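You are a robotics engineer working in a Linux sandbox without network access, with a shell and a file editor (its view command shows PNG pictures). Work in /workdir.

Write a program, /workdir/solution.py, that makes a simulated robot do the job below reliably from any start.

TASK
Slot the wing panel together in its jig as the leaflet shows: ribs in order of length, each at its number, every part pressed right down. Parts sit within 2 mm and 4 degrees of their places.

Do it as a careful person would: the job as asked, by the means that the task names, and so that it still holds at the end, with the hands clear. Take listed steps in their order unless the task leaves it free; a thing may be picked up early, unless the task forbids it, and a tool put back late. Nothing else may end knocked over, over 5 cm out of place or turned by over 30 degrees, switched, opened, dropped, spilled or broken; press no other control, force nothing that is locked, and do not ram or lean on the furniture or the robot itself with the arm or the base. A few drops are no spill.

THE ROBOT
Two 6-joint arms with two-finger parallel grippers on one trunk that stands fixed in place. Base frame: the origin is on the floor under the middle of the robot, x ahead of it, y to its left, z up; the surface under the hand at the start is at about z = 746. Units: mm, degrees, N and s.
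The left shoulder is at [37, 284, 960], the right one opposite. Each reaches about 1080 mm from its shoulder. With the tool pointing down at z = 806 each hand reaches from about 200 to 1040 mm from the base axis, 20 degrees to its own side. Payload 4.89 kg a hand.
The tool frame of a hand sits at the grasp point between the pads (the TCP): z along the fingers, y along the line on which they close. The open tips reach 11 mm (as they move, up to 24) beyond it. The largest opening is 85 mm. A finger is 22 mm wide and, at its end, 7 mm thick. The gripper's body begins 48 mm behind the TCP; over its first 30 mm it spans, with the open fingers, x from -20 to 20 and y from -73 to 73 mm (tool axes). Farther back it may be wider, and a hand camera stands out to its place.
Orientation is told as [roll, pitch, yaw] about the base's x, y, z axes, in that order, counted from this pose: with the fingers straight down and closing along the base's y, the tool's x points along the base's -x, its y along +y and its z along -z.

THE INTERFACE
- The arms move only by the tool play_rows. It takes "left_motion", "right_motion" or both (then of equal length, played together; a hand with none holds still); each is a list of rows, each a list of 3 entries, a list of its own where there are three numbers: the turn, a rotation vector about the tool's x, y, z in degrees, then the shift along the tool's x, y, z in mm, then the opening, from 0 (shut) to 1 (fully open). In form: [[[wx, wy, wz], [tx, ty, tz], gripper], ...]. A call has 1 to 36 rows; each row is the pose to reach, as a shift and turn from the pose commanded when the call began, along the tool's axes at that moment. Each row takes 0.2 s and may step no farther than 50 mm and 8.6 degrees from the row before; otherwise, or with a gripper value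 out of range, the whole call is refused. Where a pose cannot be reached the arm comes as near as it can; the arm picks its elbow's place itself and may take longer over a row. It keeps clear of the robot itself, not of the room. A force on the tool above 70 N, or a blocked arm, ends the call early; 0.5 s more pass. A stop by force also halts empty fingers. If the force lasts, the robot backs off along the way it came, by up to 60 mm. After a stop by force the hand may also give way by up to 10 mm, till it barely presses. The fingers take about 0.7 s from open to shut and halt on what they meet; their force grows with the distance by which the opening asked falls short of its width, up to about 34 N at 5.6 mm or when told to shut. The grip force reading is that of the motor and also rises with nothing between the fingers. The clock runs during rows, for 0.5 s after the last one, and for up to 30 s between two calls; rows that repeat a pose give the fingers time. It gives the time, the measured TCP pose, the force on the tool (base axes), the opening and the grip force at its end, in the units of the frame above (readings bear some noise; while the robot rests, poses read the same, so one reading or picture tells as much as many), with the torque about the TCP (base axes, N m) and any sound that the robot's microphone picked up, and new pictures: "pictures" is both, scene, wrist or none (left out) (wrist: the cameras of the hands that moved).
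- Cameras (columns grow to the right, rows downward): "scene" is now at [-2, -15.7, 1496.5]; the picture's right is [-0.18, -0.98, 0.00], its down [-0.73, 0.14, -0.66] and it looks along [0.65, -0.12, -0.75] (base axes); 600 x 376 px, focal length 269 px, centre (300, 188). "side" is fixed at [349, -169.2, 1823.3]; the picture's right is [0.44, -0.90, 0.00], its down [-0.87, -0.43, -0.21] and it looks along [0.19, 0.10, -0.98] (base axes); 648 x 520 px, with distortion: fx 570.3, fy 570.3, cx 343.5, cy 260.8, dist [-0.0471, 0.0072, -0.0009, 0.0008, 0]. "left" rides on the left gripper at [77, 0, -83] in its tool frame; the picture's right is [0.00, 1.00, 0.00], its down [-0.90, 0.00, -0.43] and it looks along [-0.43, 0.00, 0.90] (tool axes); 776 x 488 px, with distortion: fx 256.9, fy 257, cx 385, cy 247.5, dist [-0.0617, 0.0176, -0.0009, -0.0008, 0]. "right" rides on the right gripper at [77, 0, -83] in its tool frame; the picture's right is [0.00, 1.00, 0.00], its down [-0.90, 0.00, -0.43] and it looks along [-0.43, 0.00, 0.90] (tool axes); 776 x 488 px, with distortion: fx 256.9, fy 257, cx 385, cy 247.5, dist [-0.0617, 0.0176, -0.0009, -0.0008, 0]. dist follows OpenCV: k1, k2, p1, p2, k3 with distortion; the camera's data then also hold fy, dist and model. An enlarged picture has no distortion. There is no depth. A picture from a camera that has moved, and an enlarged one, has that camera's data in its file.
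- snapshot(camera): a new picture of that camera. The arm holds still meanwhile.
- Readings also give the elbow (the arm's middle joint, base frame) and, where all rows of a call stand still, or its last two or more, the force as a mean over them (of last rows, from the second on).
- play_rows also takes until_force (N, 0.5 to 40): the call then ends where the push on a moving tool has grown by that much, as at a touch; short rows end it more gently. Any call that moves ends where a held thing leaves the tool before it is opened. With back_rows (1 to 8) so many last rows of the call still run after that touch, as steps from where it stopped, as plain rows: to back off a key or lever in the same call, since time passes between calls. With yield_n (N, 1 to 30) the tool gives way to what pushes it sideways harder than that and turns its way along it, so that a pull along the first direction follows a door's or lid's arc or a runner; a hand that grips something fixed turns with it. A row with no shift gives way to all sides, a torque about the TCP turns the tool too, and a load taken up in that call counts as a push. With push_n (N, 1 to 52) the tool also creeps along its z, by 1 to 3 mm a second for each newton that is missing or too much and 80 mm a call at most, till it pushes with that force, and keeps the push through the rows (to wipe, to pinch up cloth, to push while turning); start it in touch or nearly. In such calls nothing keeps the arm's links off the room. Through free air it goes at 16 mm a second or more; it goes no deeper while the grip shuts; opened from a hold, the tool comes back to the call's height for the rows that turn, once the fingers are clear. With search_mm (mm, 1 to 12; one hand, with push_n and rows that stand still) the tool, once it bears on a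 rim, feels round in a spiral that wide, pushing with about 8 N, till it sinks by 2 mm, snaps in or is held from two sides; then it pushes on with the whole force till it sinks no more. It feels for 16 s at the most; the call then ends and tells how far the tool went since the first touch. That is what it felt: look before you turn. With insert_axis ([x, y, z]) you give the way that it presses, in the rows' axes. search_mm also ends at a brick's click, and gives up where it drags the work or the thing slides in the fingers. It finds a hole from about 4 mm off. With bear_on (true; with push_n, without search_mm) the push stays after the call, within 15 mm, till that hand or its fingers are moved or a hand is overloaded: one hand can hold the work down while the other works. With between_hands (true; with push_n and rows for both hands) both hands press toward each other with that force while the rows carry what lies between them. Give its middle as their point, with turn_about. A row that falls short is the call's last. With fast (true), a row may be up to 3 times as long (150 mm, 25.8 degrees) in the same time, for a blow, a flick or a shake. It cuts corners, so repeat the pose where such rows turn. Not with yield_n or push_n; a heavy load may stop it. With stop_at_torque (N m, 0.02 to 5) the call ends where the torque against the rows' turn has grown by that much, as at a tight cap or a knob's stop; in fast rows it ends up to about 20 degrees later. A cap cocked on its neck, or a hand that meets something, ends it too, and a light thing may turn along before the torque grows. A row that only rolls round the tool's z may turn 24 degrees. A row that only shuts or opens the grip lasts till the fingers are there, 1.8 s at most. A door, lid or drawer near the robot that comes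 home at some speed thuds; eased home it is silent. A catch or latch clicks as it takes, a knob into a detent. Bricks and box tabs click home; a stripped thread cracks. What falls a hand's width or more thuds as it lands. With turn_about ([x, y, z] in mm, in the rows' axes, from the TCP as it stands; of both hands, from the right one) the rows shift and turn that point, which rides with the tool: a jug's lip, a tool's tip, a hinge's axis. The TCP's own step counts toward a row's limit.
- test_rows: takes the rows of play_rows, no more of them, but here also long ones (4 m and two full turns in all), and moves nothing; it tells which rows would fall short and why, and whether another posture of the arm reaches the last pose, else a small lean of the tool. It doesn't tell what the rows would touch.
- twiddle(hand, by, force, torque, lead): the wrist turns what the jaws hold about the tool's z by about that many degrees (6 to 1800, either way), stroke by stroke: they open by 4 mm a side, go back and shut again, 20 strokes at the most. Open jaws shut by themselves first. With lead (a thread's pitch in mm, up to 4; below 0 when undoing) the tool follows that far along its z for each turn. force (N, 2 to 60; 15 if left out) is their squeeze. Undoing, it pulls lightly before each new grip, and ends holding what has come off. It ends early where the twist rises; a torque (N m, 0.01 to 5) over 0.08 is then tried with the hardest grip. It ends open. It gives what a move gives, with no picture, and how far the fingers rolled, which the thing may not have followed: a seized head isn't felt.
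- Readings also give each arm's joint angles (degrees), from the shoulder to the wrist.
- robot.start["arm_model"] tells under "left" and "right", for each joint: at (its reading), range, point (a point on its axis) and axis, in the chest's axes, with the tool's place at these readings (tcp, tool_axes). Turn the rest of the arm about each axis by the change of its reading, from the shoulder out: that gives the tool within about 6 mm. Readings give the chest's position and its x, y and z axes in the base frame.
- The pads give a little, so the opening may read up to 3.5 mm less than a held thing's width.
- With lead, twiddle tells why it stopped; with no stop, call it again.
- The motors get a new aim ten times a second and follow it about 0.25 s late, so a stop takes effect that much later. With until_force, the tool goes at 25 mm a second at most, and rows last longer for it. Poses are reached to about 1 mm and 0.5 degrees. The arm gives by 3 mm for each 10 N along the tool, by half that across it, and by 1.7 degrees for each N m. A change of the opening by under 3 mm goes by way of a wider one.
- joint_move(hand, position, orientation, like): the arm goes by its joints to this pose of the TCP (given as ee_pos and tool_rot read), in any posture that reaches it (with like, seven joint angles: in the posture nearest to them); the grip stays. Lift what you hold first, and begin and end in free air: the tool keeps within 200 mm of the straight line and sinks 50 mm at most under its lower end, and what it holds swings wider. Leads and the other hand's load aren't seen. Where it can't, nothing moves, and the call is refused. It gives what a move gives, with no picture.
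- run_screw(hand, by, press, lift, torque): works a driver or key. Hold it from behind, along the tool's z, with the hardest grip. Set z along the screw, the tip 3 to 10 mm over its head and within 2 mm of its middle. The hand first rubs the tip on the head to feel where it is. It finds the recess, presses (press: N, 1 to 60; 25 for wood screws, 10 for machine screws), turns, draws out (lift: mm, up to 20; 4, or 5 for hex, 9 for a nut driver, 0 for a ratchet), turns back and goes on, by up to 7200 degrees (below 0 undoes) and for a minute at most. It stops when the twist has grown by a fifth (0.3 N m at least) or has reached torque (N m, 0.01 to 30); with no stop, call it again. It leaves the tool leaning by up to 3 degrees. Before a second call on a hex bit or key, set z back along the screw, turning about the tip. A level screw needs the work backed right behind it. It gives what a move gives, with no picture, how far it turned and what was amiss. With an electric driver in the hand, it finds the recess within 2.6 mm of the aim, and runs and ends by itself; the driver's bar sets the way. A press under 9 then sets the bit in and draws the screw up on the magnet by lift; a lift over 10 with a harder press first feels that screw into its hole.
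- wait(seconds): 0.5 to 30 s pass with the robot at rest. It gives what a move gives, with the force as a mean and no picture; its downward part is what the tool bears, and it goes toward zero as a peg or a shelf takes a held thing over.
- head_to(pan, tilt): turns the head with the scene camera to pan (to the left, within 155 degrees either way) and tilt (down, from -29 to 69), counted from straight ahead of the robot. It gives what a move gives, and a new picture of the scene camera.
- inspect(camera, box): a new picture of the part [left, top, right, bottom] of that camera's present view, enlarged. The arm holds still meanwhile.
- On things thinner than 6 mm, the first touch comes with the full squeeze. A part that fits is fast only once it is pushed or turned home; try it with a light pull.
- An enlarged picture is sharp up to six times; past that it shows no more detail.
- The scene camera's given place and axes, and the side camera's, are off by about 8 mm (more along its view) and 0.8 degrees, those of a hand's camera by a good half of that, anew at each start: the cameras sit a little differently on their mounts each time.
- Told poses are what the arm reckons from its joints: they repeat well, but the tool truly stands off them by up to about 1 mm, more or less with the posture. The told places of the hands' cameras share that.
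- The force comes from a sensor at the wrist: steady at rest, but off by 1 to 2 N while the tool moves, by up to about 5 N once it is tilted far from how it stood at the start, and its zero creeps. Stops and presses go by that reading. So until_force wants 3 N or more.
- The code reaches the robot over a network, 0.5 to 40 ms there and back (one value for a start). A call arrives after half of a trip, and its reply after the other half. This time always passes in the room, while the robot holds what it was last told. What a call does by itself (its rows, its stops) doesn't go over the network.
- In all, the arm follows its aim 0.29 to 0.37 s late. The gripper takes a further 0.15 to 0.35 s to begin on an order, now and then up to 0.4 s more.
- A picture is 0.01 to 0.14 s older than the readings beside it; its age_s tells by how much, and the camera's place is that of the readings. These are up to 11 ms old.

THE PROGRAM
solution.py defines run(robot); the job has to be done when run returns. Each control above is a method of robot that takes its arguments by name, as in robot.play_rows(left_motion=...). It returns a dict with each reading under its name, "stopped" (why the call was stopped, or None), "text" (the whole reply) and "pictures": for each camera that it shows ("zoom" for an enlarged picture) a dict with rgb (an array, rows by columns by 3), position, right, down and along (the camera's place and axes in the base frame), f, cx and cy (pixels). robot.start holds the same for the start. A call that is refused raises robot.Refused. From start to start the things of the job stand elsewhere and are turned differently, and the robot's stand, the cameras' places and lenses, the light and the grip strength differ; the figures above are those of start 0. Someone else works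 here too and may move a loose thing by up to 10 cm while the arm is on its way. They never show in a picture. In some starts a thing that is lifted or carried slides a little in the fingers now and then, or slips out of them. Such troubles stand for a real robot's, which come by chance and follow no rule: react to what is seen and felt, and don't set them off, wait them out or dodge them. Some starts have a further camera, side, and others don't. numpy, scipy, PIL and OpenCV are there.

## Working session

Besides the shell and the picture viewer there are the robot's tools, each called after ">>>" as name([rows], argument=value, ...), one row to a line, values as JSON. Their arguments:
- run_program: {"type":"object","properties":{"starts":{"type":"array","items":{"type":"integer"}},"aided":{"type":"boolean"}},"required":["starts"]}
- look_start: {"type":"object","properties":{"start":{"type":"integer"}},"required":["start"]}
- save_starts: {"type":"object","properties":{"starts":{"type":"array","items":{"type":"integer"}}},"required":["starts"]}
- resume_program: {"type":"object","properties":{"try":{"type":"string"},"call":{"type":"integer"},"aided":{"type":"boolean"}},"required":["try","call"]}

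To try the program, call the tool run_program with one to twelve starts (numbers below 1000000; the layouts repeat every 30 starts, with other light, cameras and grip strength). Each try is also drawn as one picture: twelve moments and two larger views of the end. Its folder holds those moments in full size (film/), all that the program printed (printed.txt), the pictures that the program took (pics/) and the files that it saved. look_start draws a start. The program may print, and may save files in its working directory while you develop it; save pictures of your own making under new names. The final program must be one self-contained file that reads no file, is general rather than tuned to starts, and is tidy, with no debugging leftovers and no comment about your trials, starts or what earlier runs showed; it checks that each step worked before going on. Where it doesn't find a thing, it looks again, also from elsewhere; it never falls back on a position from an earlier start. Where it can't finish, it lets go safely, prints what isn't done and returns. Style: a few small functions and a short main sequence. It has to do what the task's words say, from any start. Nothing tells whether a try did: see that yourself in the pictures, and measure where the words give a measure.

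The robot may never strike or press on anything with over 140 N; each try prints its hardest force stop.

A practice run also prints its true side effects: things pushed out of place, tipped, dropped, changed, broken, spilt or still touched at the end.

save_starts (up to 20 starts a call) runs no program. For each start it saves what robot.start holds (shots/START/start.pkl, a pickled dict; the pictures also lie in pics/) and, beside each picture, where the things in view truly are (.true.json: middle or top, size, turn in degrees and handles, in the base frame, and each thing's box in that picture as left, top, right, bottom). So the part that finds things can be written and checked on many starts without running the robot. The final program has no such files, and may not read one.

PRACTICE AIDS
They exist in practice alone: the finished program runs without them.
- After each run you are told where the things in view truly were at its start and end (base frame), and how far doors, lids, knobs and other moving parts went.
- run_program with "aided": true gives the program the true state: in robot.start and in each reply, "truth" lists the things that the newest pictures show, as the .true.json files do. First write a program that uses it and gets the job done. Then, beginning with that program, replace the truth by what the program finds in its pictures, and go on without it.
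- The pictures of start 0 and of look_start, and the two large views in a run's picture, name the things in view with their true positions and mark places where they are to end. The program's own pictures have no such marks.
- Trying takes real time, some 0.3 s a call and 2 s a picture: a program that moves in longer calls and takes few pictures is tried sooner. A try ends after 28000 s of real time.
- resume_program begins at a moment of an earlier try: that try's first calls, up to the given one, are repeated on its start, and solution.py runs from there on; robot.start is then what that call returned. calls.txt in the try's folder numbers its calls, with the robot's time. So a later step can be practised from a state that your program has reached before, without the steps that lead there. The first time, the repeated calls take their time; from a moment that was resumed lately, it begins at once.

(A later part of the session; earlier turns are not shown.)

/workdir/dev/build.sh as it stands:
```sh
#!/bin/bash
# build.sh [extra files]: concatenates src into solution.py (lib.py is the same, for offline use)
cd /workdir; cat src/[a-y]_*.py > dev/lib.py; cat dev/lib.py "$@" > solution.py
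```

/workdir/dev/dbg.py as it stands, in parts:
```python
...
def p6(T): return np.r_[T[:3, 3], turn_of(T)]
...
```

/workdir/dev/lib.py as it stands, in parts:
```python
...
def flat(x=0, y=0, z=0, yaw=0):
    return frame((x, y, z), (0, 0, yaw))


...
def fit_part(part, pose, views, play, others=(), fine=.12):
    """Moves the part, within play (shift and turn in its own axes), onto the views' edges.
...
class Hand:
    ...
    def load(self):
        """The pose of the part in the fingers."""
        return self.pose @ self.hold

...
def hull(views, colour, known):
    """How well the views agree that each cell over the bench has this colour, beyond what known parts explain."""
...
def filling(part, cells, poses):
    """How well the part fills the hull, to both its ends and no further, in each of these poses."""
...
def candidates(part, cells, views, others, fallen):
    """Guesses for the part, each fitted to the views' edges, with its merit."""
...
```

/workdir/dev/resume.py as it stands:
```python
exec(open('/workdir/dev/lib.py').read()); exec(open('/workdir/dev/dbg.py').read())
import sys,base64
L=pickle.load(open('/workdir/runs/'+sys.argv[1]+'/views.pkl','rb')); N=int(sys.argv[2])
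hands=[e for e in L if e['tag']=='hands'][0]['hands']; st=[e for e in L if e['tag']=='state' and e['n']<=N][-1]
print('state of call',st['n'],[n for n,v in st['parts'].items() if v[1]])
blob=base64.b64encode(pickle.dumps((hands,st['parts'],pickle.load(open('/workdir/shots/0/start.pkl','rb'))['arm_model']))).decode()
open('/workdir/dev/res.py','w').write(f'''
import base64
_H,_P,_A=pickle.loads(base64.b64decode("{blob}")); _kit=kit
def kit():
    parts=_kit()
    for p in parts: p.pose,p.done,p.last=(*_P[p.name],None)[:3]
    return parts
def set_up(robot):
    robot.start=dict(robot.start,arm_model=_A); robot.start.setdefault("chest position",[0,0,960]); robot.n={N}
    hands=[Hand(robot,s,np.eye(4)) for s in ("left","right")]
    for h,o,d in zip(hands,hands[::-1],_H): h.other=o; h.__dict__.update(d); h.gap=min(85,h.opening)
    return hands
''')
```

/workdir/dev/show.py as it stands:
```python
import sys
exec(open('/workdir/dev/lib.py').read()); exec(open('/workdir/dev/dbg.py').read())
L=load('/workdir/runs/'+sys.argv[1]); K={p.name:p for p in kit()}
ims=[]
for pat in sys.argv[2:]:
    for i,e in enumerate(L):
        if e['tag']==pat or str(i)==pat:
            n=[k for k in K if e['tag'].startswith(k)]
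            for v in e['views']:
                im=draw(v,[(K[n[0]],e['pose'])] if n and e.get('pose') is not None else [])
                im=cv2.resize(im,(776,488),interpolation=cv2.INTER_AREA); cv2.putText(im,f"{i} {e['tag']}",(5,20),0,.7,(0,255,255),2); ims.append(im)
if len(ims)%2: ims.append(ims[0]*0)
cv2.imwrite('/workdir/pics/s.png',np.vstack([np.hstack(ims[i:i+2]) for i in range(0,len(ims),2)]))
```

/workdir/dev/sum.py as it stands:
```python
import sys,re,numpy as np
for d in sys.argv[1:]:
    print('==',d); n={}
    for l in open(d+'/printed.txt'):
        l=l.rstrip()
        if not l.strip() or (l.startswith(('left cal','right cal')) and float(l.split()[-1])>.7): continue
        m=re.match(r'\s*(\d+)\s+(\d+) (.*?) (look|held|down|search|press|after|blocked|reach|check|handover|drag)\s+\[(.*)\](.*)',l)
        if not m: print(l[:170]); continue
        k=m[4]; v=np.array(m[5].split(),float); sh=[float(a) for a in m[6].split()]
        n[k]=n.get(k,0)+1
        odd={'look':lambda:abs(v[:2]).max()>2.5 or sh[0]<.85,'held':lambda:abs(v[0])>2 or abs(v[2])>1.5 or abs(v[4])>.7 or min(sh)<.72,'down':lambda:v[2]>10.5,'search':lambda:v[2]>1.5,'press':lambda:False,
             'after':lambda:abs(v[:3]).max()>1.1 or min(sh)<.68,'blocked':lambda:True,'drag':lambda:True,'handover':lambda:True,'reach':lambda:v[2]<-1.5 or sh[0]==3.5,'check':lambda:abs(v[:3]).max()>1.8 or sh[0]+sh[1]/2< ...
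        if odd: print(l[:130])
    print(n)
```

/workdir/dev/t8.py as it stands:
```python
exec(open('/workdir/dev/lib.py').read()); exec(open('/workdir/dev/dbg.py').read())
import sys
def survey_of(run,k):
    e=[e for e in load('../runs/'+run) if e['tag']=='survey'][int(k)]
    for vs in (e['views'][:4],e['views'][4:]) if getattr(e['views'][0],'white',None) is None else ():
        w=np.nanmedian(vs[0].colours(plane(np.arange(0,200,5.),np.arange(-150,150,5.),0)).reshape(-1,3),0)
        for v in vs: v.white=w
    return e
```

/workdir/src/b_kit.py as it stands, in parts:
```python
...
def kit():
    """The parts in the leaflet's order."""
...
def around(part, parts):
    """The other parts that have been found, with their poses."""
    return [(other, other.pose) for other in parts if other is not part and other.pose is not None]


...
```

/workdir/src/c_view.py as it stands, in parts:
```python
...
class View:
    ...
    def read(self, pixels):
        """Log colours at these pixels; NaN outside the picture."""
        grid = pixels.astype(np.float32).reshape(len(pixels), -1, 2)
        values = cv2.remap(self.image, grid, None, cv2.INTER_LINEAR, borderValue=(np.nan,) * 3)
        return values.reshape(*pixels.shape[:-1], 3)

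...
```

```bash
cd /workdir && python dev/sum.py runs/026_start5 | tail -60; sed -n 385,395p runs/026_start5/calls.txt | cut -c1-200
```

```text
== runs/026_start5
  FOUND rib 1 1.48 [ 53.42 303.92  13.1 ] [68.23  9.76 -1.79] [ 58.15 307.25 -12.36] (66, [740.0, 790.0])
 212   493 rib 1 look             [-0.66  3.02 -0.   -0.   -0.   -1.95] 0.84 0.86
 214   497 rib 1 reach            [-0.49 -0.42 -0.74 -0.26  0.23 -0.17] 3.50 13.02 116.60
the rib 1 has to be taken anew
TROUBLE 216 real 566
   ways [1.45]
   [262 t=590.1] INDUCED: the held thing left the tool []
DROP at [ 45.6  114.14  22.6 ] from [ 42.4  253.96   0.  ] opening 30.1
the rib 2 slipped out of the fingers
TROUBLE 263 real 711
  FOUND rib 2 1.95 [ 56.26 128.94  17.79] [89.71  3.84 -7.93] [ 89.21 145.08   7.64] (89, [760.0, 775.0])
   ways [1.43]
 284   643 rib 2 reach            [-0.67  0.23 -0.13  0.19 -0.01  0.11] 3.50 23.97 64.60
 293   661 rib 2 handover         [-0.08 -0.42  0.15 -0.11  0.1  -0.11]
 310   691 rib 2 after            [ 0.03  0.4  -0.03 -0.3   0.15  0.01] 0.96 0.55
   [318 t=709.2] INDUCED: the held thing left the tool []
DROP at [ 46.24 114.7   45.4 ] from [ 42.56 307.79   0.  ] opening 30.1
the rib 3 slipped out of the fingers
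TROUBLE 319 real 905
  FOUND rib 3 1.96 [ 34.85 248.33   6.86] [44.17  0.05 -5.9 ] [ 34.85 239.06   4.64] (44, [757.0, 780.0])
   ways [1.44]
the rib 3 has to be taken anew
TROUBLE 342 real 984
 361   795 rib 5 check            [-3.05  1.14  3.18  8.16  1.83 -1.15] 0.77 0.54
   ways [1.38]
 376   831 rib 3 search           [-1.22 -0.26  2.86  0.05 -0.6  -0.56]
   [389 t=856.4] INDUCED: the held thing left the tool []
DROP at [44.05 37.38 45.6 ] from [ 42.61 442.9    0.  ] opening 30.1
the rib 4 slipped out of the fingers
TROUBLE 390 real 1139
 405   882 rib 5 check            [2.55 0.14 1.3  0.6  1.66 0.  ] 0.90 0.82
  FOUND rib 4 1.41 [ 47.79 143.84  12.67] [75.87  3.72  0.13] [ 74.75 158.16   4.64] (90, [757.0, 776.0])
   ways [1.36]
 409   902 rib 4 look             [-0.07  4.68  0.4  14.19 -0.2  -2.17] 0.99 0.74
 411   905 rib 4 drag             [-0.71 -0.24  5.38 -0.1  -0.15  0.01]
 412   907 rib 4 drag             [15.17 -0.12  5.4  -0.11  0.05  0.11]
there was no room to take the rib 4
TROUBLE 413 real 1215
 428   931 rib 5 check            [ 2.52  0.05  0.68  0.62  1.66 -0.03] 0.92 0.82
  FOUND rib 4 1.76 [ 45.88 143.68  17.25] [88.49  5.81  0.08] [ 72.28 157.18   4.64] (90, [757.0, 777.0])
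   ways [1.46]
 434   958 rib 4 drag             [-2.06  0.08  6.9  -0.11  0.25  0.13]
 435   959 rib 4 drag             [11.1   0.21  8.85  0.29 -0.25  0.13]
there was no room to take the rib 4
TROUBLE 436 real 1297
 451   983 rib 1 check            [ 0.64  0.7   2.39 -0.67  0.67 -1.35] 0.86 0.64
 451   983 rib 3 check            [ 0.34  0.66  2.2  -0.    0.52 -0.57] 0.86 0.64
 451   983 rib 5 check            [ 2.46  0.16  0.96  0.53  1.71 -0.01] 0.92 0.78
  FOUND rib 4 1.65 [ 44.8  148.97  13.51] [84.05  3.64 -3.81] [ 48.92 148.21   4.64] (84, [757.0, 773.0])
   ways [1.4]
 457  1008 rib 4 drag             [-0.72  0.96  4.4  -0.19 -0.01 -0.18]
 458  1009 rib 4 drag             [ 5.64  0.55  3.39 -0.18 -0.21 -0.28]
there was no room to take the rib 4
TROUBLE 459 real 1379
Not in place: rib 4, rib 5, rib 6, rib 7, rib 8, rib 9, top spar
real 1385 in calls with/without pictures [(93, 169), (173, 610)]
{'check': 106, 'look': 19, 'reach': 8, 'held': 4, 'down': 4, 'search': 2, 'press': 3, 'after': 3, 'handover': 1, 'drag': 6}
385 847.8 s play_rows
386 849.8 s play_rows
387 851.5 s play_rows
388 853.1 s play_rows
389 856.4 s play_rows
390 857.9 s play_rows
391 861.6 s play_rows
392 865.8 s play_rows
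393 865.8 s inspect
394 868.1 s play_rows
395 868.2 s inspect
```

```bash
cd /workdir && python dev/resume.py 026_start5 390 && cat > dev/drops.py <<'EOF'

DROPS = {'rib 5': [.5], 'rib 6': [.35], 'rib 7': [.85], 'rib 8': [.55], 'rib 9': [.65], 'top spar': [.6]}
PATIENCE = 3
EOF
dev/build.sh dev/dbg.py dev/drops.py dev/res.py
```

```text
state of call 390 ['main spar', 'rear spar', 'leading edge', 'trailing edge', 'rib 1', 'rib 2', 'rib 3']
```

>>> resume_program(try="026_start5", call=390, aided=true)

```text
start 5: the program ran to its end; ended at 1097 s after 103 calls; force stops 5, the hardest at 90 N; side effects: none; picture: runs/027_start5/film.png
truly, at the start (base frame, mm): wing rib middle [659.0, 463.0, 766.0], turned -90.0 degrees; wing rib middle [641.0, 436.0, 764.0], turned -90.0 degrees; wing rib middle [672.0, 409.0, 767.0], turned -90.0 degrees; wing rib middle [650.0, 382.0, 765.0], turned -90.0 degrees; wing rib middle [636.0, 355.0, 763.0], turned -90.0 degrees; wing rib middle [663.0, 328.0, 766.0], turned -90.0 degrees; wing rib middle [645.0, 301.0, 764.0], turned -90.0 degrees; wing rib middle [668.0, 274.0, 767.0], turned -90.0 degrees; wing rib middle [654.0, 247.0, 765.0], turned -90.0 degrees; main spar middle [710.0, -212.0, 761.0], turned 0.0 degrees; rear spar middle [710.0, -243.0, 758.0], turned 0.0 degrees; top spar middle [710.0, -274.0, 762.0], turned 0.0 degrees; leading edge strip middle [710.0, -307.0, 758.0], turned 0.0 degrees; trailing edge strip middle [710.0, -346.0, 756.0], turned 0.0 degrees; yellow video lead middle [636.0, 569.0, 743.0]; yellow video plug middle [729.0, 545.0, 746.0], turned -90.0 degrees
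truly, at the end (base frame, mm): wing rib middle [653.0, 151.0, 768.0], turned -179.0 degrees; wing rib middle [641.0, 436.0, 764.0], turned -90.0 degrees; wing rib middle [676.0, 172.0, 767.0], turned -89.0 degrees; wing rib middle [650.0, 382.0, 765.0], turned -90.0 degrees; wing rib middle [636.0, 355.0, 763.0], turned -90.0 degrees; wing rib middle [667.0, 96.0, 766.0], turned -90.0 degrees; wing rib middle [645.0, 299.0, 764.0], turned -90.0 degrees; wing rib middle [672.0, 134.0, 767.0], turned -90.0 degrees; wing rib middle [654.0, 245.0, 767.0], turned -91.0 degrees; main spar middle [614.0, 20.0, 761.0], turned -90.0 degrees; rear spar middle [660.0, 20.0, 758.0], turned 90.0 degrees; top spar middle [710.0, -274.0, 762.0], turned 0.0 degrees; leading edge strip middle [585.0, 20.0, 758.0], turned -90.0 degrees; trailing edge strip middle [734.0, 20.0, 756.0], turned -103.0 degrees; yellow video plug middle [729.0, 595.0, 746.0], turned -90.0 degrees; yellow video plug middle [729.0, 545.0, 746.0], turned -90.0 degrees
```

```bash
cd /workdir; python dev/sum.py runs/027_start5; cat runs/027_start5/printed.txt | grep -v check | cut -c1-170 | tail -40
```

```text
== runs/027_start5
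 405   881 rib 5 check            [ 2.53 -0.04  0.77  0.88  1.63 -0.04] 0.91 0.79
  FOUND rib 4 1.75 [ 47.88 144.58  17.92] [90.9   6.06 -0.29] [ 74.75 158.16   4.64] (90, [757.0, 776.0])
   ways [1.47]
 412   906 rib 4 drag             [-0.44 -0.5  -0.98 -0.23 -0.1  -0.22] 72.08
 413   907 rib 4 drag             [ 3.89 -0.23 -2.5  -0.22  0.   -0.12]
there was no room to take the rib 4
TROUBLE 414 real 579
 429   931 rib 5 check            [ 2.56 -0.01  0.85  0.41  1.75  0.04] 0.92 0.78
  FOUND rib 4 1.71 [ 48.44 144.44  17.38] [89.49  6.02 -0.96] [ 75.28 157.16   4.64] (90, [757.0, 776.0])
   ways [1.47]
 436   954 rib 4 drag             [-0.27 -0.15 -1.1   0.2  -0.2   0.03] 72.65
 437   958 rib 4 drag             [33.83 -0.12 -6.39  0.2  -0.1   0.03]
there was no room to take the rib 4
TROUBLE 438 real 659
 453   982 rib 5 check            [2.61 0.14 1.44 0.53 1.61 0.07] 0.91 0.83
  LOST rib 4
 468  1018 rib 5 check            [ 2.49  0.2   1.14  0.8   1.76 -0.05] 0.90 0.79
  FOUND rib 4 1.28 [205.78 561.22 -14.22] [-27.46  -0.91  90.63] [ 62.82 158.24   5.64] (90, [758.0, 778.0])
   [469 t=1046.0] stopped in row 13 (left hand): the force on the tool passed its limit at 81 N (the readings are from after the stop); the commanded pose is now the me [
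   [471 t=1047.5] stopped in row 5 (left hand): the force on the tool passed its limit at 80 N (the readings are from after the stop); the commanded pose is now the mea [
   ways [0.85]
 472  1048 rib 4 look             [ 0.55  7.33 -4.55 22.94 -0.55 -0.39] 0.75 0.21
the rib 4 is no longer where it was
TROUBLE 472 real 800
   [473 t=1052.3] None ['stops so far: 2, the hardest at 81 N']
   [475 t=1056.3] None ['stops so far: 2, the hardest at 81 N']
   [476 t=1059.2] None ['stops so far: 2, the hardest at 81 N']
   [478 t=1061.6] None ['stops so far: 2, the hardest at 81 N']
   [480 t=1064.0] None ['stops so far: 2, the hardest at 81 N']
   [482 t=1067.6] None ['stops so far: 2, the hardest at 81 N']
   [484 t=1069.9] None ['stops so far: 2, the hardest at 81 N']
   [486 t=1072.3] None ['stops so far: 2, the hardest at 81 N']
 487  1072 rib 5 check            [ 2.4   0.15  0.8   1.11  1.66 -0.05] 0.92 0.77
  FOUND rib 4 1.50 [202.06 558.28  -8.86] [-23.05  -2.57  91.19] [ 62.82 158.24   5.64] (90, [758.0, 778.0])
   [488 t=1090.9] stopped in row 14 (left hand): the force on the tool passed its limit at 70 N (the readings are from after the stop); the commanded pose is now the me [
   [490 t=1092.3] stopped in row 4 (left hand): the force on the tool passed its limit at 74 N (the readings are from after the stop); the commanded pose is now the mea [
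   ways [0.22]
 491  1092 rib 4 look             [ 1.38 -6.16  1.01  1.31 -2.   -2.27] 0.12 0.15
the rib 4 is no longer where it was
TROUBLE 491 real 866
   [492 t=1094.1] stopped in row 4 (left hand): the force on the tool passed its limit at 90 N (the readings are from after the stop); the commanded pose is now the mea [
   [493 t=1096.9] None ['stops so far: 5, the hardest at 90 N']
Not in place: rib 4, rib 5, rib 6, rib 7, rib 8, rib 9, top spar
real 871 in calls with/without pictures [(43, 71), (60, 221)]
{'check': 65, 'look': 4, 'drag': 4}
 409   901 rib 4 look             [ 0.03 -0.42  0.06 -1.05 -0.08 -0.16] 0.99 0.96
 412   906 rib 4 drag             [-0.44 -0.5  -0.98 -0.23 -0.1  -0.22] 72.08
 413   907 rib 4 drag             [ 3.89 -0.23 -2.5  -0.22  0.   -0.12]
there was no room to take the rib 4
TROUBLE 414 real 579
  FOUND rib 4 1.71 [ 48.44 144.44  17.38] [89.49  6.02 -0.96] [ 75.28 157.16   4.64] (90, [757.0, 776.0])
   ways [1.47]
 433   949 rib 4 look             [ 0.26  0.12  0.48  0.56  0.14 -0.22] 0.99 0.95
 436   954 rib 4 drag             [-0.27 -0.15 -1.1   0.2  -0.2   0.03] 72.65
 437   958 rib 4 drag             [33.83 -0.12 -6.39  0.2  -0.1   0.03]
there was no room to take the rib 4
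TROUBLE 438 real 659
  LOST rib 4
  FOUND rib 4 1.28 [205.78 561.22 -14.22] [-27.46  -0.91  90.63] [ 62.82 158.24   5.64] (90, [758.0, 778.0])
   [469 t=1046.0] stopped in row 13 (left hand): the force on the tool passed its limit at 81 N (the readings are from after the stop); the commanded pose is now the me [
   [471 t=1047.5] stopped in row 5 (left hand): the force on the tool passed its limit at 80 N (the readings are from after the stop); the commanded pose is now the mea [
   ways [0.85]
 472  1048 rib 4 look             [ 0.55  7.33 -4.55 22.94 -0.55 -0.39] 0.75 0.21
the rib 4 is no longer where it was
TROUBLE 472 real 800
   [473 t=1052.3] None ['stops so far: 2, the hardest at 81 N']
   [475 t=1056.3] None ['stops so far: 2, the hardest at 81 N']
   [476 t=1059.2] None ['stops so far: 2, the hardest at 81 N']
   [478 t=1061.6] None ['stops so far: 2, the hardest at 81 N']
   [480 t=1064.0] None ['stops so far: 2, the hardest at 81 N']
   [482 t=1067.6] None ['stops so far: 2, the hardest at 81 N']
   [484 t=1069.9] None ['stops so far: 2, the hardest at 81 N']
   [486 t=1072.3] None ['stops so far: 2, the hardest at 81 N']
  FOUND rib 4 1.50 [202.06 558.28  -8.86] [-23.05  -2.57  91.19] [ 62.82 158.24   5.64] (90, [758.0, 778.0])
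   [488 t=1090.9] stopped in row 14 (left hand): the force on the tool passed its limit at 70 N (the readings are from after the stop); the commanded pose is now the me [
   [490 t=1092.3] stopped in row 4 (left hand): the force on the tool passed its limit at 74 N (the readings are from after the stop); the commanded pose is now the mea [
   ways [0.22]
 491  1092 rib 4 look             [ 1.38 -6.16  1.01  1.31 -2.   -2.27] 0.12 0.15
the rib 4 is no longer where it was
TROUBLE 491 real 866
   [492 t=1094.1] stopped in row 4 (left hand): the force on the tool passed its limit at 90 N (the readings are from after the stop); the commanded pose is now the mea [
   [493 t=1096.9] None ['stops so far: 5, the hardest at 90 N']
Not in place: rib 4, rib 5, rib 6, rib 7, rib 8, rib 9, top spar
real 871 in calls with/without pictures [(43, 71), (60, 221)]
                                                                                                                                                                          
```

View /workdir/runs/027_start5/film.png

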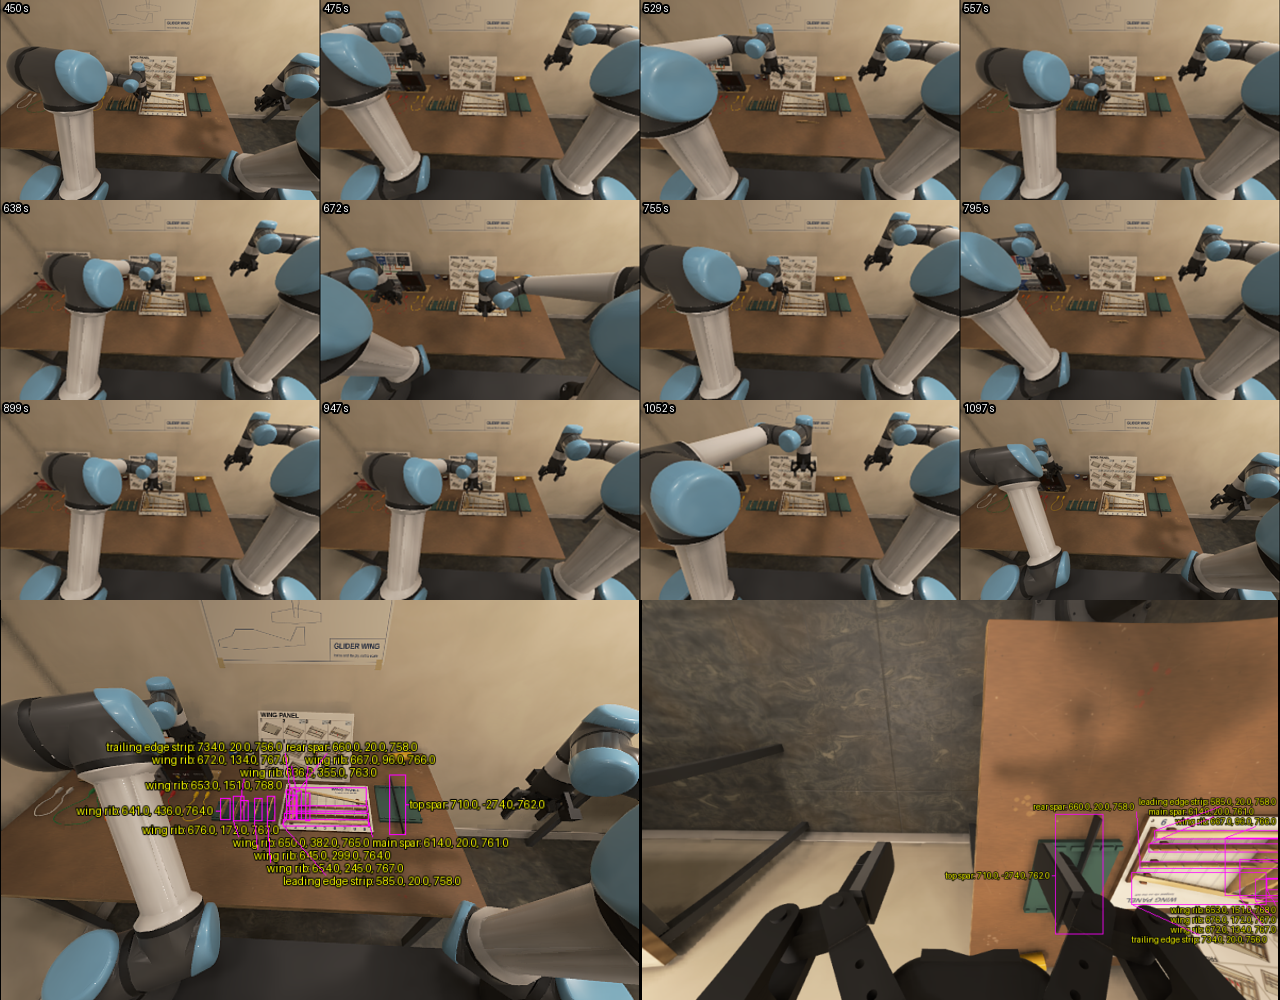

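```bash
cd /workdir && ls runs/027_start5/pics | head -80; cat dev/t4.py; cat dev/t15.py
```

```text
437_zoom.json
437_zoom.png
440_zoom.json
440_zoom.png
442_zoom.json
442_zoom.png
444_zoom.json
444_zoom.png
446_zoom.json
446_zoom.png
448_zoom.json
448_zoom.png
450_zoom.json
450_zoom.png
453_zoom.json
453_zoom.png
455_zoom.json
455_zoom.png
462_zoom.json
462_zoom.png
465_zoom.json
465_zoom.png
467_zoom.json
467_zoom.png
469_zoom.json
469_zoom.png
471_zoom.json
471_zoom.png
473_zoom.json
473_zoom.png
475_zoom.json
475_zoom.png
478_zoom.json
478_zoom.png
480_zoom.json
480_zoom.png
488_zoom.json
488_zoom.png
490_zoom.json
490_zoom.png
492_zoom.json
492_zoom.png
494_zoom.json
494_zoom.png
496_zoom.json
496_zoom.png
498_zoom.json
498_zoom.png
500_zoom.json
500_zoom.png
503_zoom.json
503_zoom.png
506_zoom.json
506_zoom.png
508_zoom.json
508_zoom.png
510_zoom.json
510_zoom.png
512_zoom.json
512_zoom.png
514_zoom.json
514_zoom.png
516_zoom.json
516_zoom.png
518_zoom.json
518_zoom.png
520_zoom.json
520_zoom.png
523_zoom.json
523_zoom.png
526_zoom.json
526_zoom.png
528_zoom.json
528_zoom.png
530_zoom.json
530_zoom.png
532_zoom.json
532_zoom.png
534_zoom.json
534_zoom.png
exec(open('/workdir/dev/lib.py').read()); exec(open('/workdir/dev/dbg.py').read())
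import sys
run,k=sys.argv[1],int(sys.argv[2])
e=[e for e in load('../runs/'+run) if e['tag']=='survey'][k]
ims=[np.clip(np.exp(v.image)-12,0,255).astype(np.uint8)[...,::-1] for v in e['views']]
if len(ims)%2: ims.append(ims[0]*0)
cv2.imwrite('/workdir/pics/s.png',np.vstack([np.hstack(ims[i:i+2]) for i in range(0,len(ims),2)]))
for n,(p,t,f) in e['truth'].items(): print(n,p[:3,3],round(yaw_of(p),1),t,f)
for v in e['views']: print(v.eye, v.pose[:3,2])
exec(open('/workdir/dev/t8.py').read())
def note(*a): pass
for spec in sys.argv[1:]:
    run,k,*names=spec.split(':'); L=load('../runs/'+run); e=survey_of(run,k); parts=kit(); K={p.name:p for p in parts}
    st=[s for s in L if s['tag']=='state' and s['n']<=e['n']]
    for p in parts: p.pose=st[-1]['parts'][p.name][0] if st else e['truth'][p.name][0]
    for n in names: K[n.replace('_',' ')].pose=None
    for p in parts:
        if p.pose is not None:
            q=follow(p,e['views'],around(p,parts))
            if q is not p.pose: print(' follow',p.name,None if q is None else p6(inv(p.pose)@q)); p.pose=q
    for p in parts:
        if p.pose is None:
            t=time.time(); H=hull(e['views'],p.colour,around(None,parts)); print(spec,p.name,'true',e['truth'][p.name][0][:3,3],round(yaw_of(e['truth'][p.name][0])),e['truth'][p.name][1:])
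            C=sorted([c for f in (False,True) for c in candidates(p,H,e['views'],around(p,parts),f)],key=lambda c:-c[0])
            for m,_,T in C[:3]: print('   %.2f'%m,T[:3,3],Rotation.from_matrix(T[:3,:3]).as_euler('xyz',degrees=True),filling(p,H,T[None]))
```

```bash
cd /workdir/dev && python t4.py 027_start5 2 | tail -8; cp ../pics/s.png ../pics/s1.png; python show.py 027_start5 "rib 4 look"
```

```text
rib 3 [45.69 76.74 -0.36] -0.3 0 [752.0, 780.0]
[-79.72 -45.52 378.37] [ 0.43  0.01 -0.9 ]
[  10.17 -196.47  378.07] [ 0.43  0.   -0.9 ]
[ -81.25 -345.6   378.58] [ 0.43  0.   -0.9 ]
[  10.94 -496.38  377.47] [ 0.43  0.   -0.9 ]
[ 10.73 110.88 375.  ] [ 0.43 -0.   -0.9 ]
[-78.45 260.67 374.9 ] [ 0.43  0.   -0.9 ]
[ 10.79 409.78 375.3 ] [ 0.43  0.   -0.9 ]
```

View /workdir/pics/s1.png

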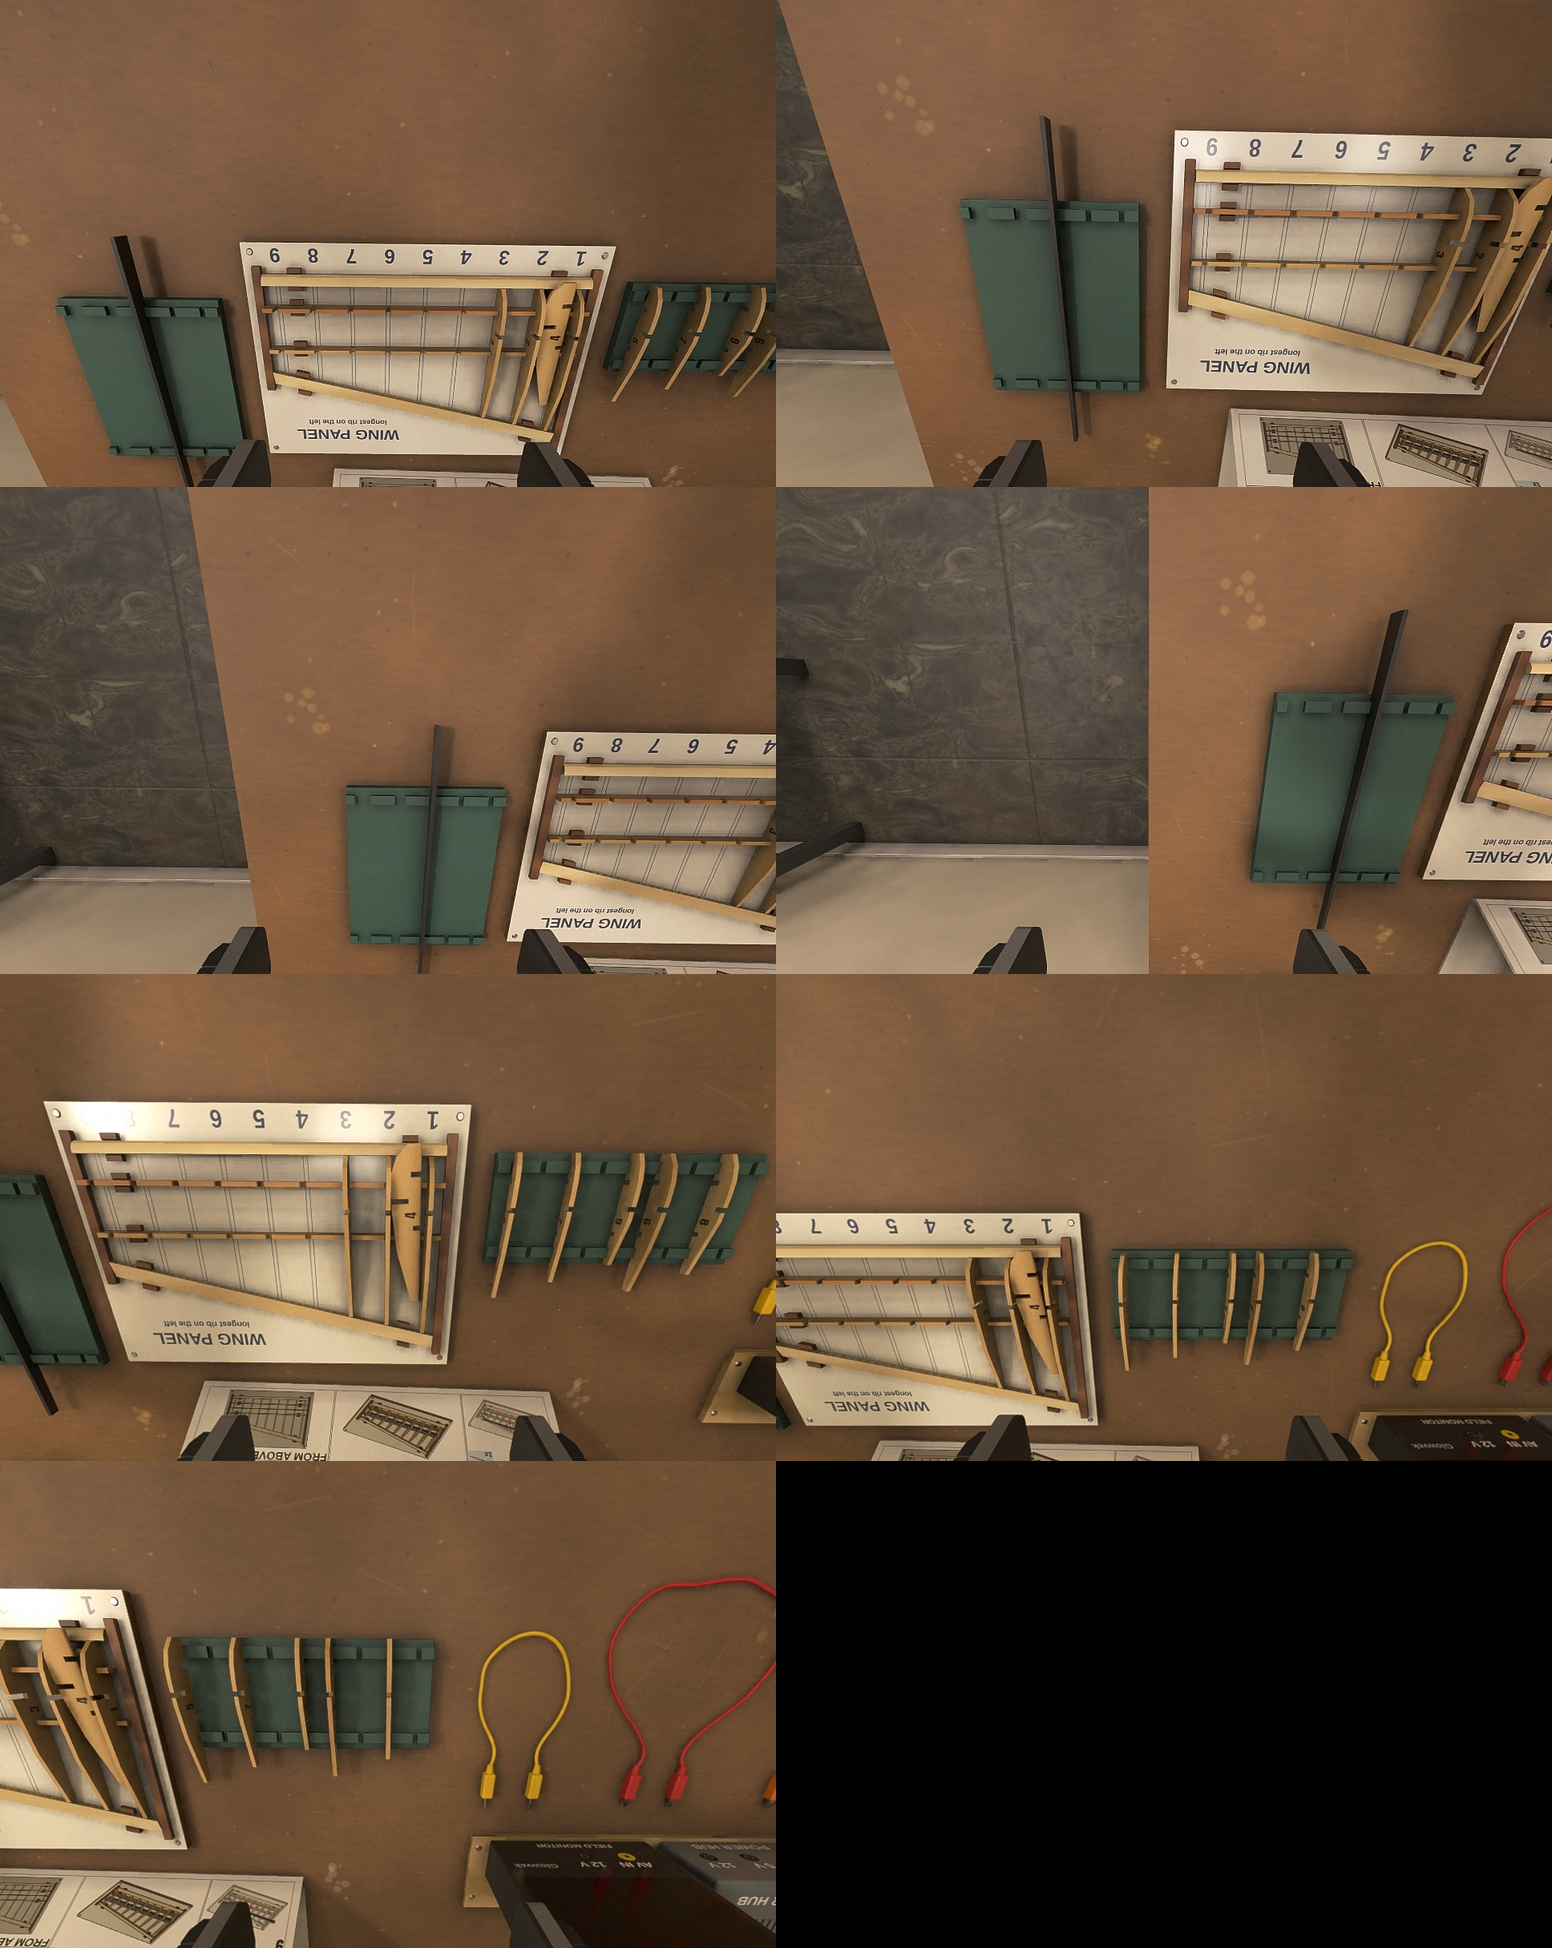

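View /workdir/pics/s.png

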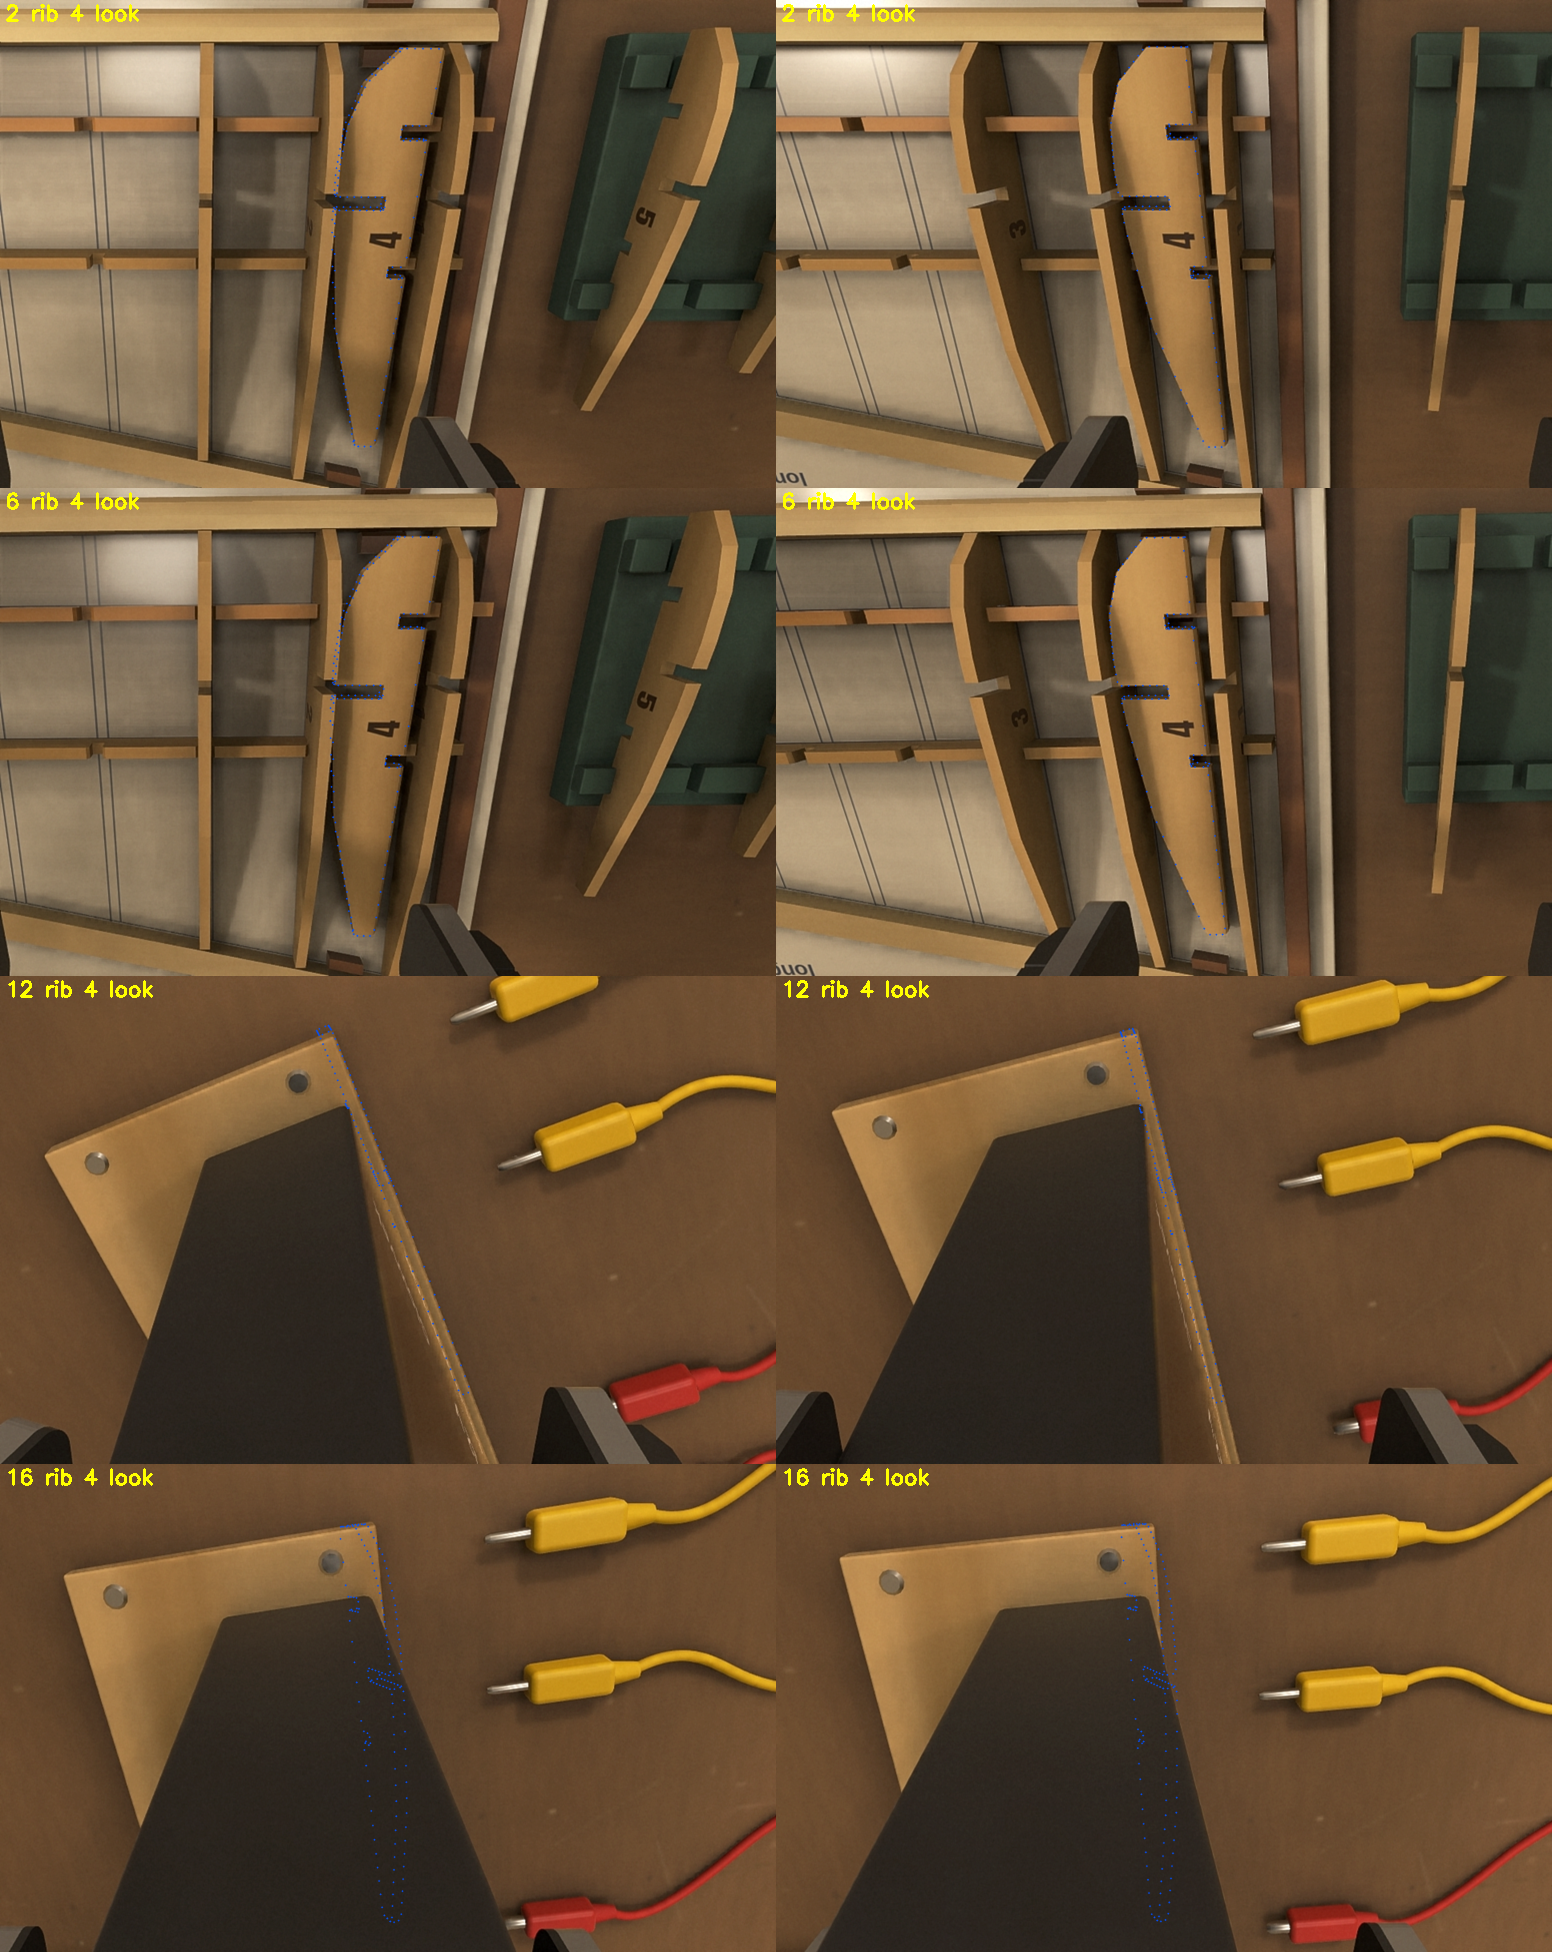

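```bash
cd /workdir/dev && cat t8.py; grep -h "DROP at" ../runs/0{17,18,19,20,23,24}*/printed.txt | head; cat > t16.py <<'EOF'
exec(open('/workdir/dev/t8.py').read())
def note(*a): pass
L=load('../runs/027_start5'); S=[e for e in L if e['tag']=='survey']
for k in (1,2,3,4):
    e=S[k]; parts=kit(); K={p.name:p for p in parts}
    st=[s for s in L if s['tag']=='state' and s['n']<=e['n']][-1]
    for p in parts: p.pose,p.done,p.last=st['parts'][p.name]
    p=K['rib 4']; print(k,len(e['views']),'last',p.last[:3,3])
    t=time.time(); H=hull(e['views'],p.colour,around(None,parts)); print('hull',time.time()-t)
    base=[x for x in L if x['tag']=='rib 4 look'][1]['pose']
    for dx in (0,-6,-12,-18,-24):
        g=base@flat(dx); t=time.time(); f=fit_part(p,g,e['views'],(5,6,6,15,2,2),around(p,parts),fine=.4); f=fit_part(p,f[0],e['views'],(2,2,2,8,1.4,1.4),around(p,parts),fine=.4)
        print('  ',dx,filling(p,H,g[None]),filling(p,H,f[0][None]),p6(inv(base)@f[0]),np.round(f[1:],2),'%.1f s'%(time.time()-t))
    t=time.time(); C=sorted([c for f in (False,True) for c in candidates(p,H,e['views'],around(p,parts),f)],key=lambda c:-c[0]); print('cand',time.time()-t)
    for m,_,T in C[:4]: print('   %.2f'%m,T[:3,3],Rotation.from_matrix(T[:3,:3]).as_euler('xyz',degrees=True),filling(p,H,T[None]))
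EOF
python t16.py
```

```text
exec(open('/workdir/dev/lib.py').read()); exec(open('/workdir/dev/dbg.py').read())
import sys
def survey_of(run,k):
    e=[e for e in load('../runs/'+run) if e['tag']=='survey'][int(k)]
    for vs in (e['views'][:4],e['views'][4:]) if getattr(e['views'][0],'white',None) is None else ():
        w=np.nanmedian(vs[0].colours(plane(np.arange(0,200,5.),np.arange(-150,150,5.),0)).reshape(-1,3),0)
        for v in vs: v.white=w
    return e
DROP at [ 41.52 307.72  44.85] from [ 41.92 308.05   0.65] opening 0.0
DROP at [45.65 75.21 34.75] from [ 39.74 308.14   0.65] opening 0.0
DROP at [109.84   0.18  45.7 ] from [ 119.92 -366.01    0.  ] opening 0.0
DROP at [ 41.7  280.72  45.1 ] from [ 41.9  280.86   0.  ] opening 0.0
DROP at [139.72   2.45   8.68] from [-99.87   1.01 -12.  ] opening 0.0
DROP at [50.64 -0.92 45.2 ] from [143.71  -1.11   0.  ] opening 0.0
1 7 last [ 47.87 144.53  17.5 ]
hull 0.7848167419433594
   0 [0.58] [0.56] [-0.32  0.23 -0.19  0.36  0.22 -0.01] [0.83 0.64] 0.4 s
   -6 [0.21] [0.59] [-0.38  0.25 -0.24  0.23  0.09 -0.  ] [0.82 0.64] 0.4 s
   -12 [0.2] [0.59] [-0.81  0.59 -0.31  0.1   0.08 -0.21] [0.81 0.59] 0.5 s
   -18 [0.18] [0.26] [-14.39   0.75  -0.37   0.54  -1.84   1.52] [0.5  0.31] 0.5 s
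   -24 [0.15] [0.22] [-24.64  -0.86  -1.61  -6.84  -2.77   2.42] [0.41 0.23] 0.5 s
cand 6.351104021072388
   1.69 [ 48.84 144.39  17.12] [88.43  5.87 -0.84] [0.59]
   1.50 [ 49.14 143.71  13.76] [80.32  4.87 -0.42] [0.55]
   1.26 [ 58.19 167.24 -19.27] [ 38.73  -4.45 176.68] [-0.06]
   1.24 [  6.32 167.3  -18.16] [-39.49  -2.31   2.17] [-0.05]
2 7 last [ 48.71 143.96  17.48]
hull 0.8032760620117188
   0 [0.21] [0.43] [-10.25  -5.81   0.33   0.4    3.     1.7 ] [0.45 0.53] 0.4 s
   -6 [0.22] [0.44] [-12.51   0.12   0.37  -0.08   2.95   0.18] [0.85 0.72] 0.4 s
   -12 [0.32] [0.45] [-12.52   0.04   0.36  -0.65   2.94   0.21] [0.86 0.73] 0.4 s
   -18 [0.37] [0.45] [-12.54   0.03   0.34  -0.69   2.92   0.21] [0.85 0.71] 0.5 s
   -24 [0.25] [0.44] [-12.95   0.8    0.58   1.28   3.17  -0.1 ] [0.74 0.56] 0.4 s
cand 4.592908143997192
   1.27 [203.09 561.92  -9.2 ] [-28.16   2.61  88.46] [0.25]
   1.11 [213.21 558.02  -2.62] [-64.95  -1.68  92.63] [0.15]
   1.10 [215.47 637.7  -16.21] [ 37.54  -0.21 -90.78] [-0.14]
   1.08 [210.7  612.54 -16.69] [ 28.5   -2.86 -94.19] [0.39]
3 14 last [ 48.71 143.96  17.48]
hull 1.3868870735168457
   0 [0.24] [0.31] [-0.9  -1.51 -0.68 -5.85  4.36 -0.11] [0.51 0.14] 1.0 s
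   -6 [0.23] [0.46] [-12.38  -0.07   0.52  -0.15   3.17   0.12] [0.82 0.69] 0.9 s
   -12 [0.33] [0.46] [-12.38  -0.11   0.5   -0.27   3.19   0.09] [0.82 0.69] 1.0 s
   -18 [0.38] [0.46] [-12.37  -0.17   0.5   -0.32   3.23   0.04] [0.83 0.7 ] 1.0 s
   -24 [0.28] [0.38] [-16.22   0.71   0.8    0.56   2.83  -0.1 ] [0.67 0.36] 1.0 s
cand 10.041354417800903
   1.41 [ 59.84 172.98 -25.13] [ 32.11  -3.92 177.46] [0.19]
   1.20 [209.15 563.8  -20.29] [-29.46  -5.04  92.78] [0.28]
   1.13 [ 59.2  181.37 -12.  ] [  0.     0.   179.55] [0.31]
   1.13 [202.38 559.96  -9.8 ] [-23.11  -3.93  91.57] [0.44]
4 7 last [205.78 561.22 -14.22]
hull 0.8495893478393555
   0 [0.24] [0.31] [-0.73 -1.67 -0.68 -5.45  4.23  0.11] [0.45 0.14] 0.5 s
   -6 [0.22] [0.42] [-12.36  -0.1    0.67  -0.01   3.31   0.13] [0.82 0.65] 0.5 s
   -12 [0.32] [0.43] [-12.38  -0.04   0.61   0.16   3.28   0.11] [0.83 0.65] 0.5 s
   -18 [0.35] [0.43] [-12.37  -0.08   0.65   0.1    3.3    0.13] [0.82 0.65] 0.5 s
   -24 [0.28] [0.39] [-16.11   0.14   0.45   0.3    2.35   0.56] [0.71 0.42] 0.6 s
cand 6.841989040374756
   1.48 [202.02 553.22  -8.41] [-23.47   0.42  89.96] [0.32]
   1.27 [209.52 616.46 -19.67] [ 21.06   0.58 -89.96] [0.09]
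   1.13 [197.86 560.45 -12.  ] [ 0.    0.   90.27] [0.34]
   1.11 [218.57 540.57  -8.27] [ -83.31   -5.52 -179.17] [0.29]
```

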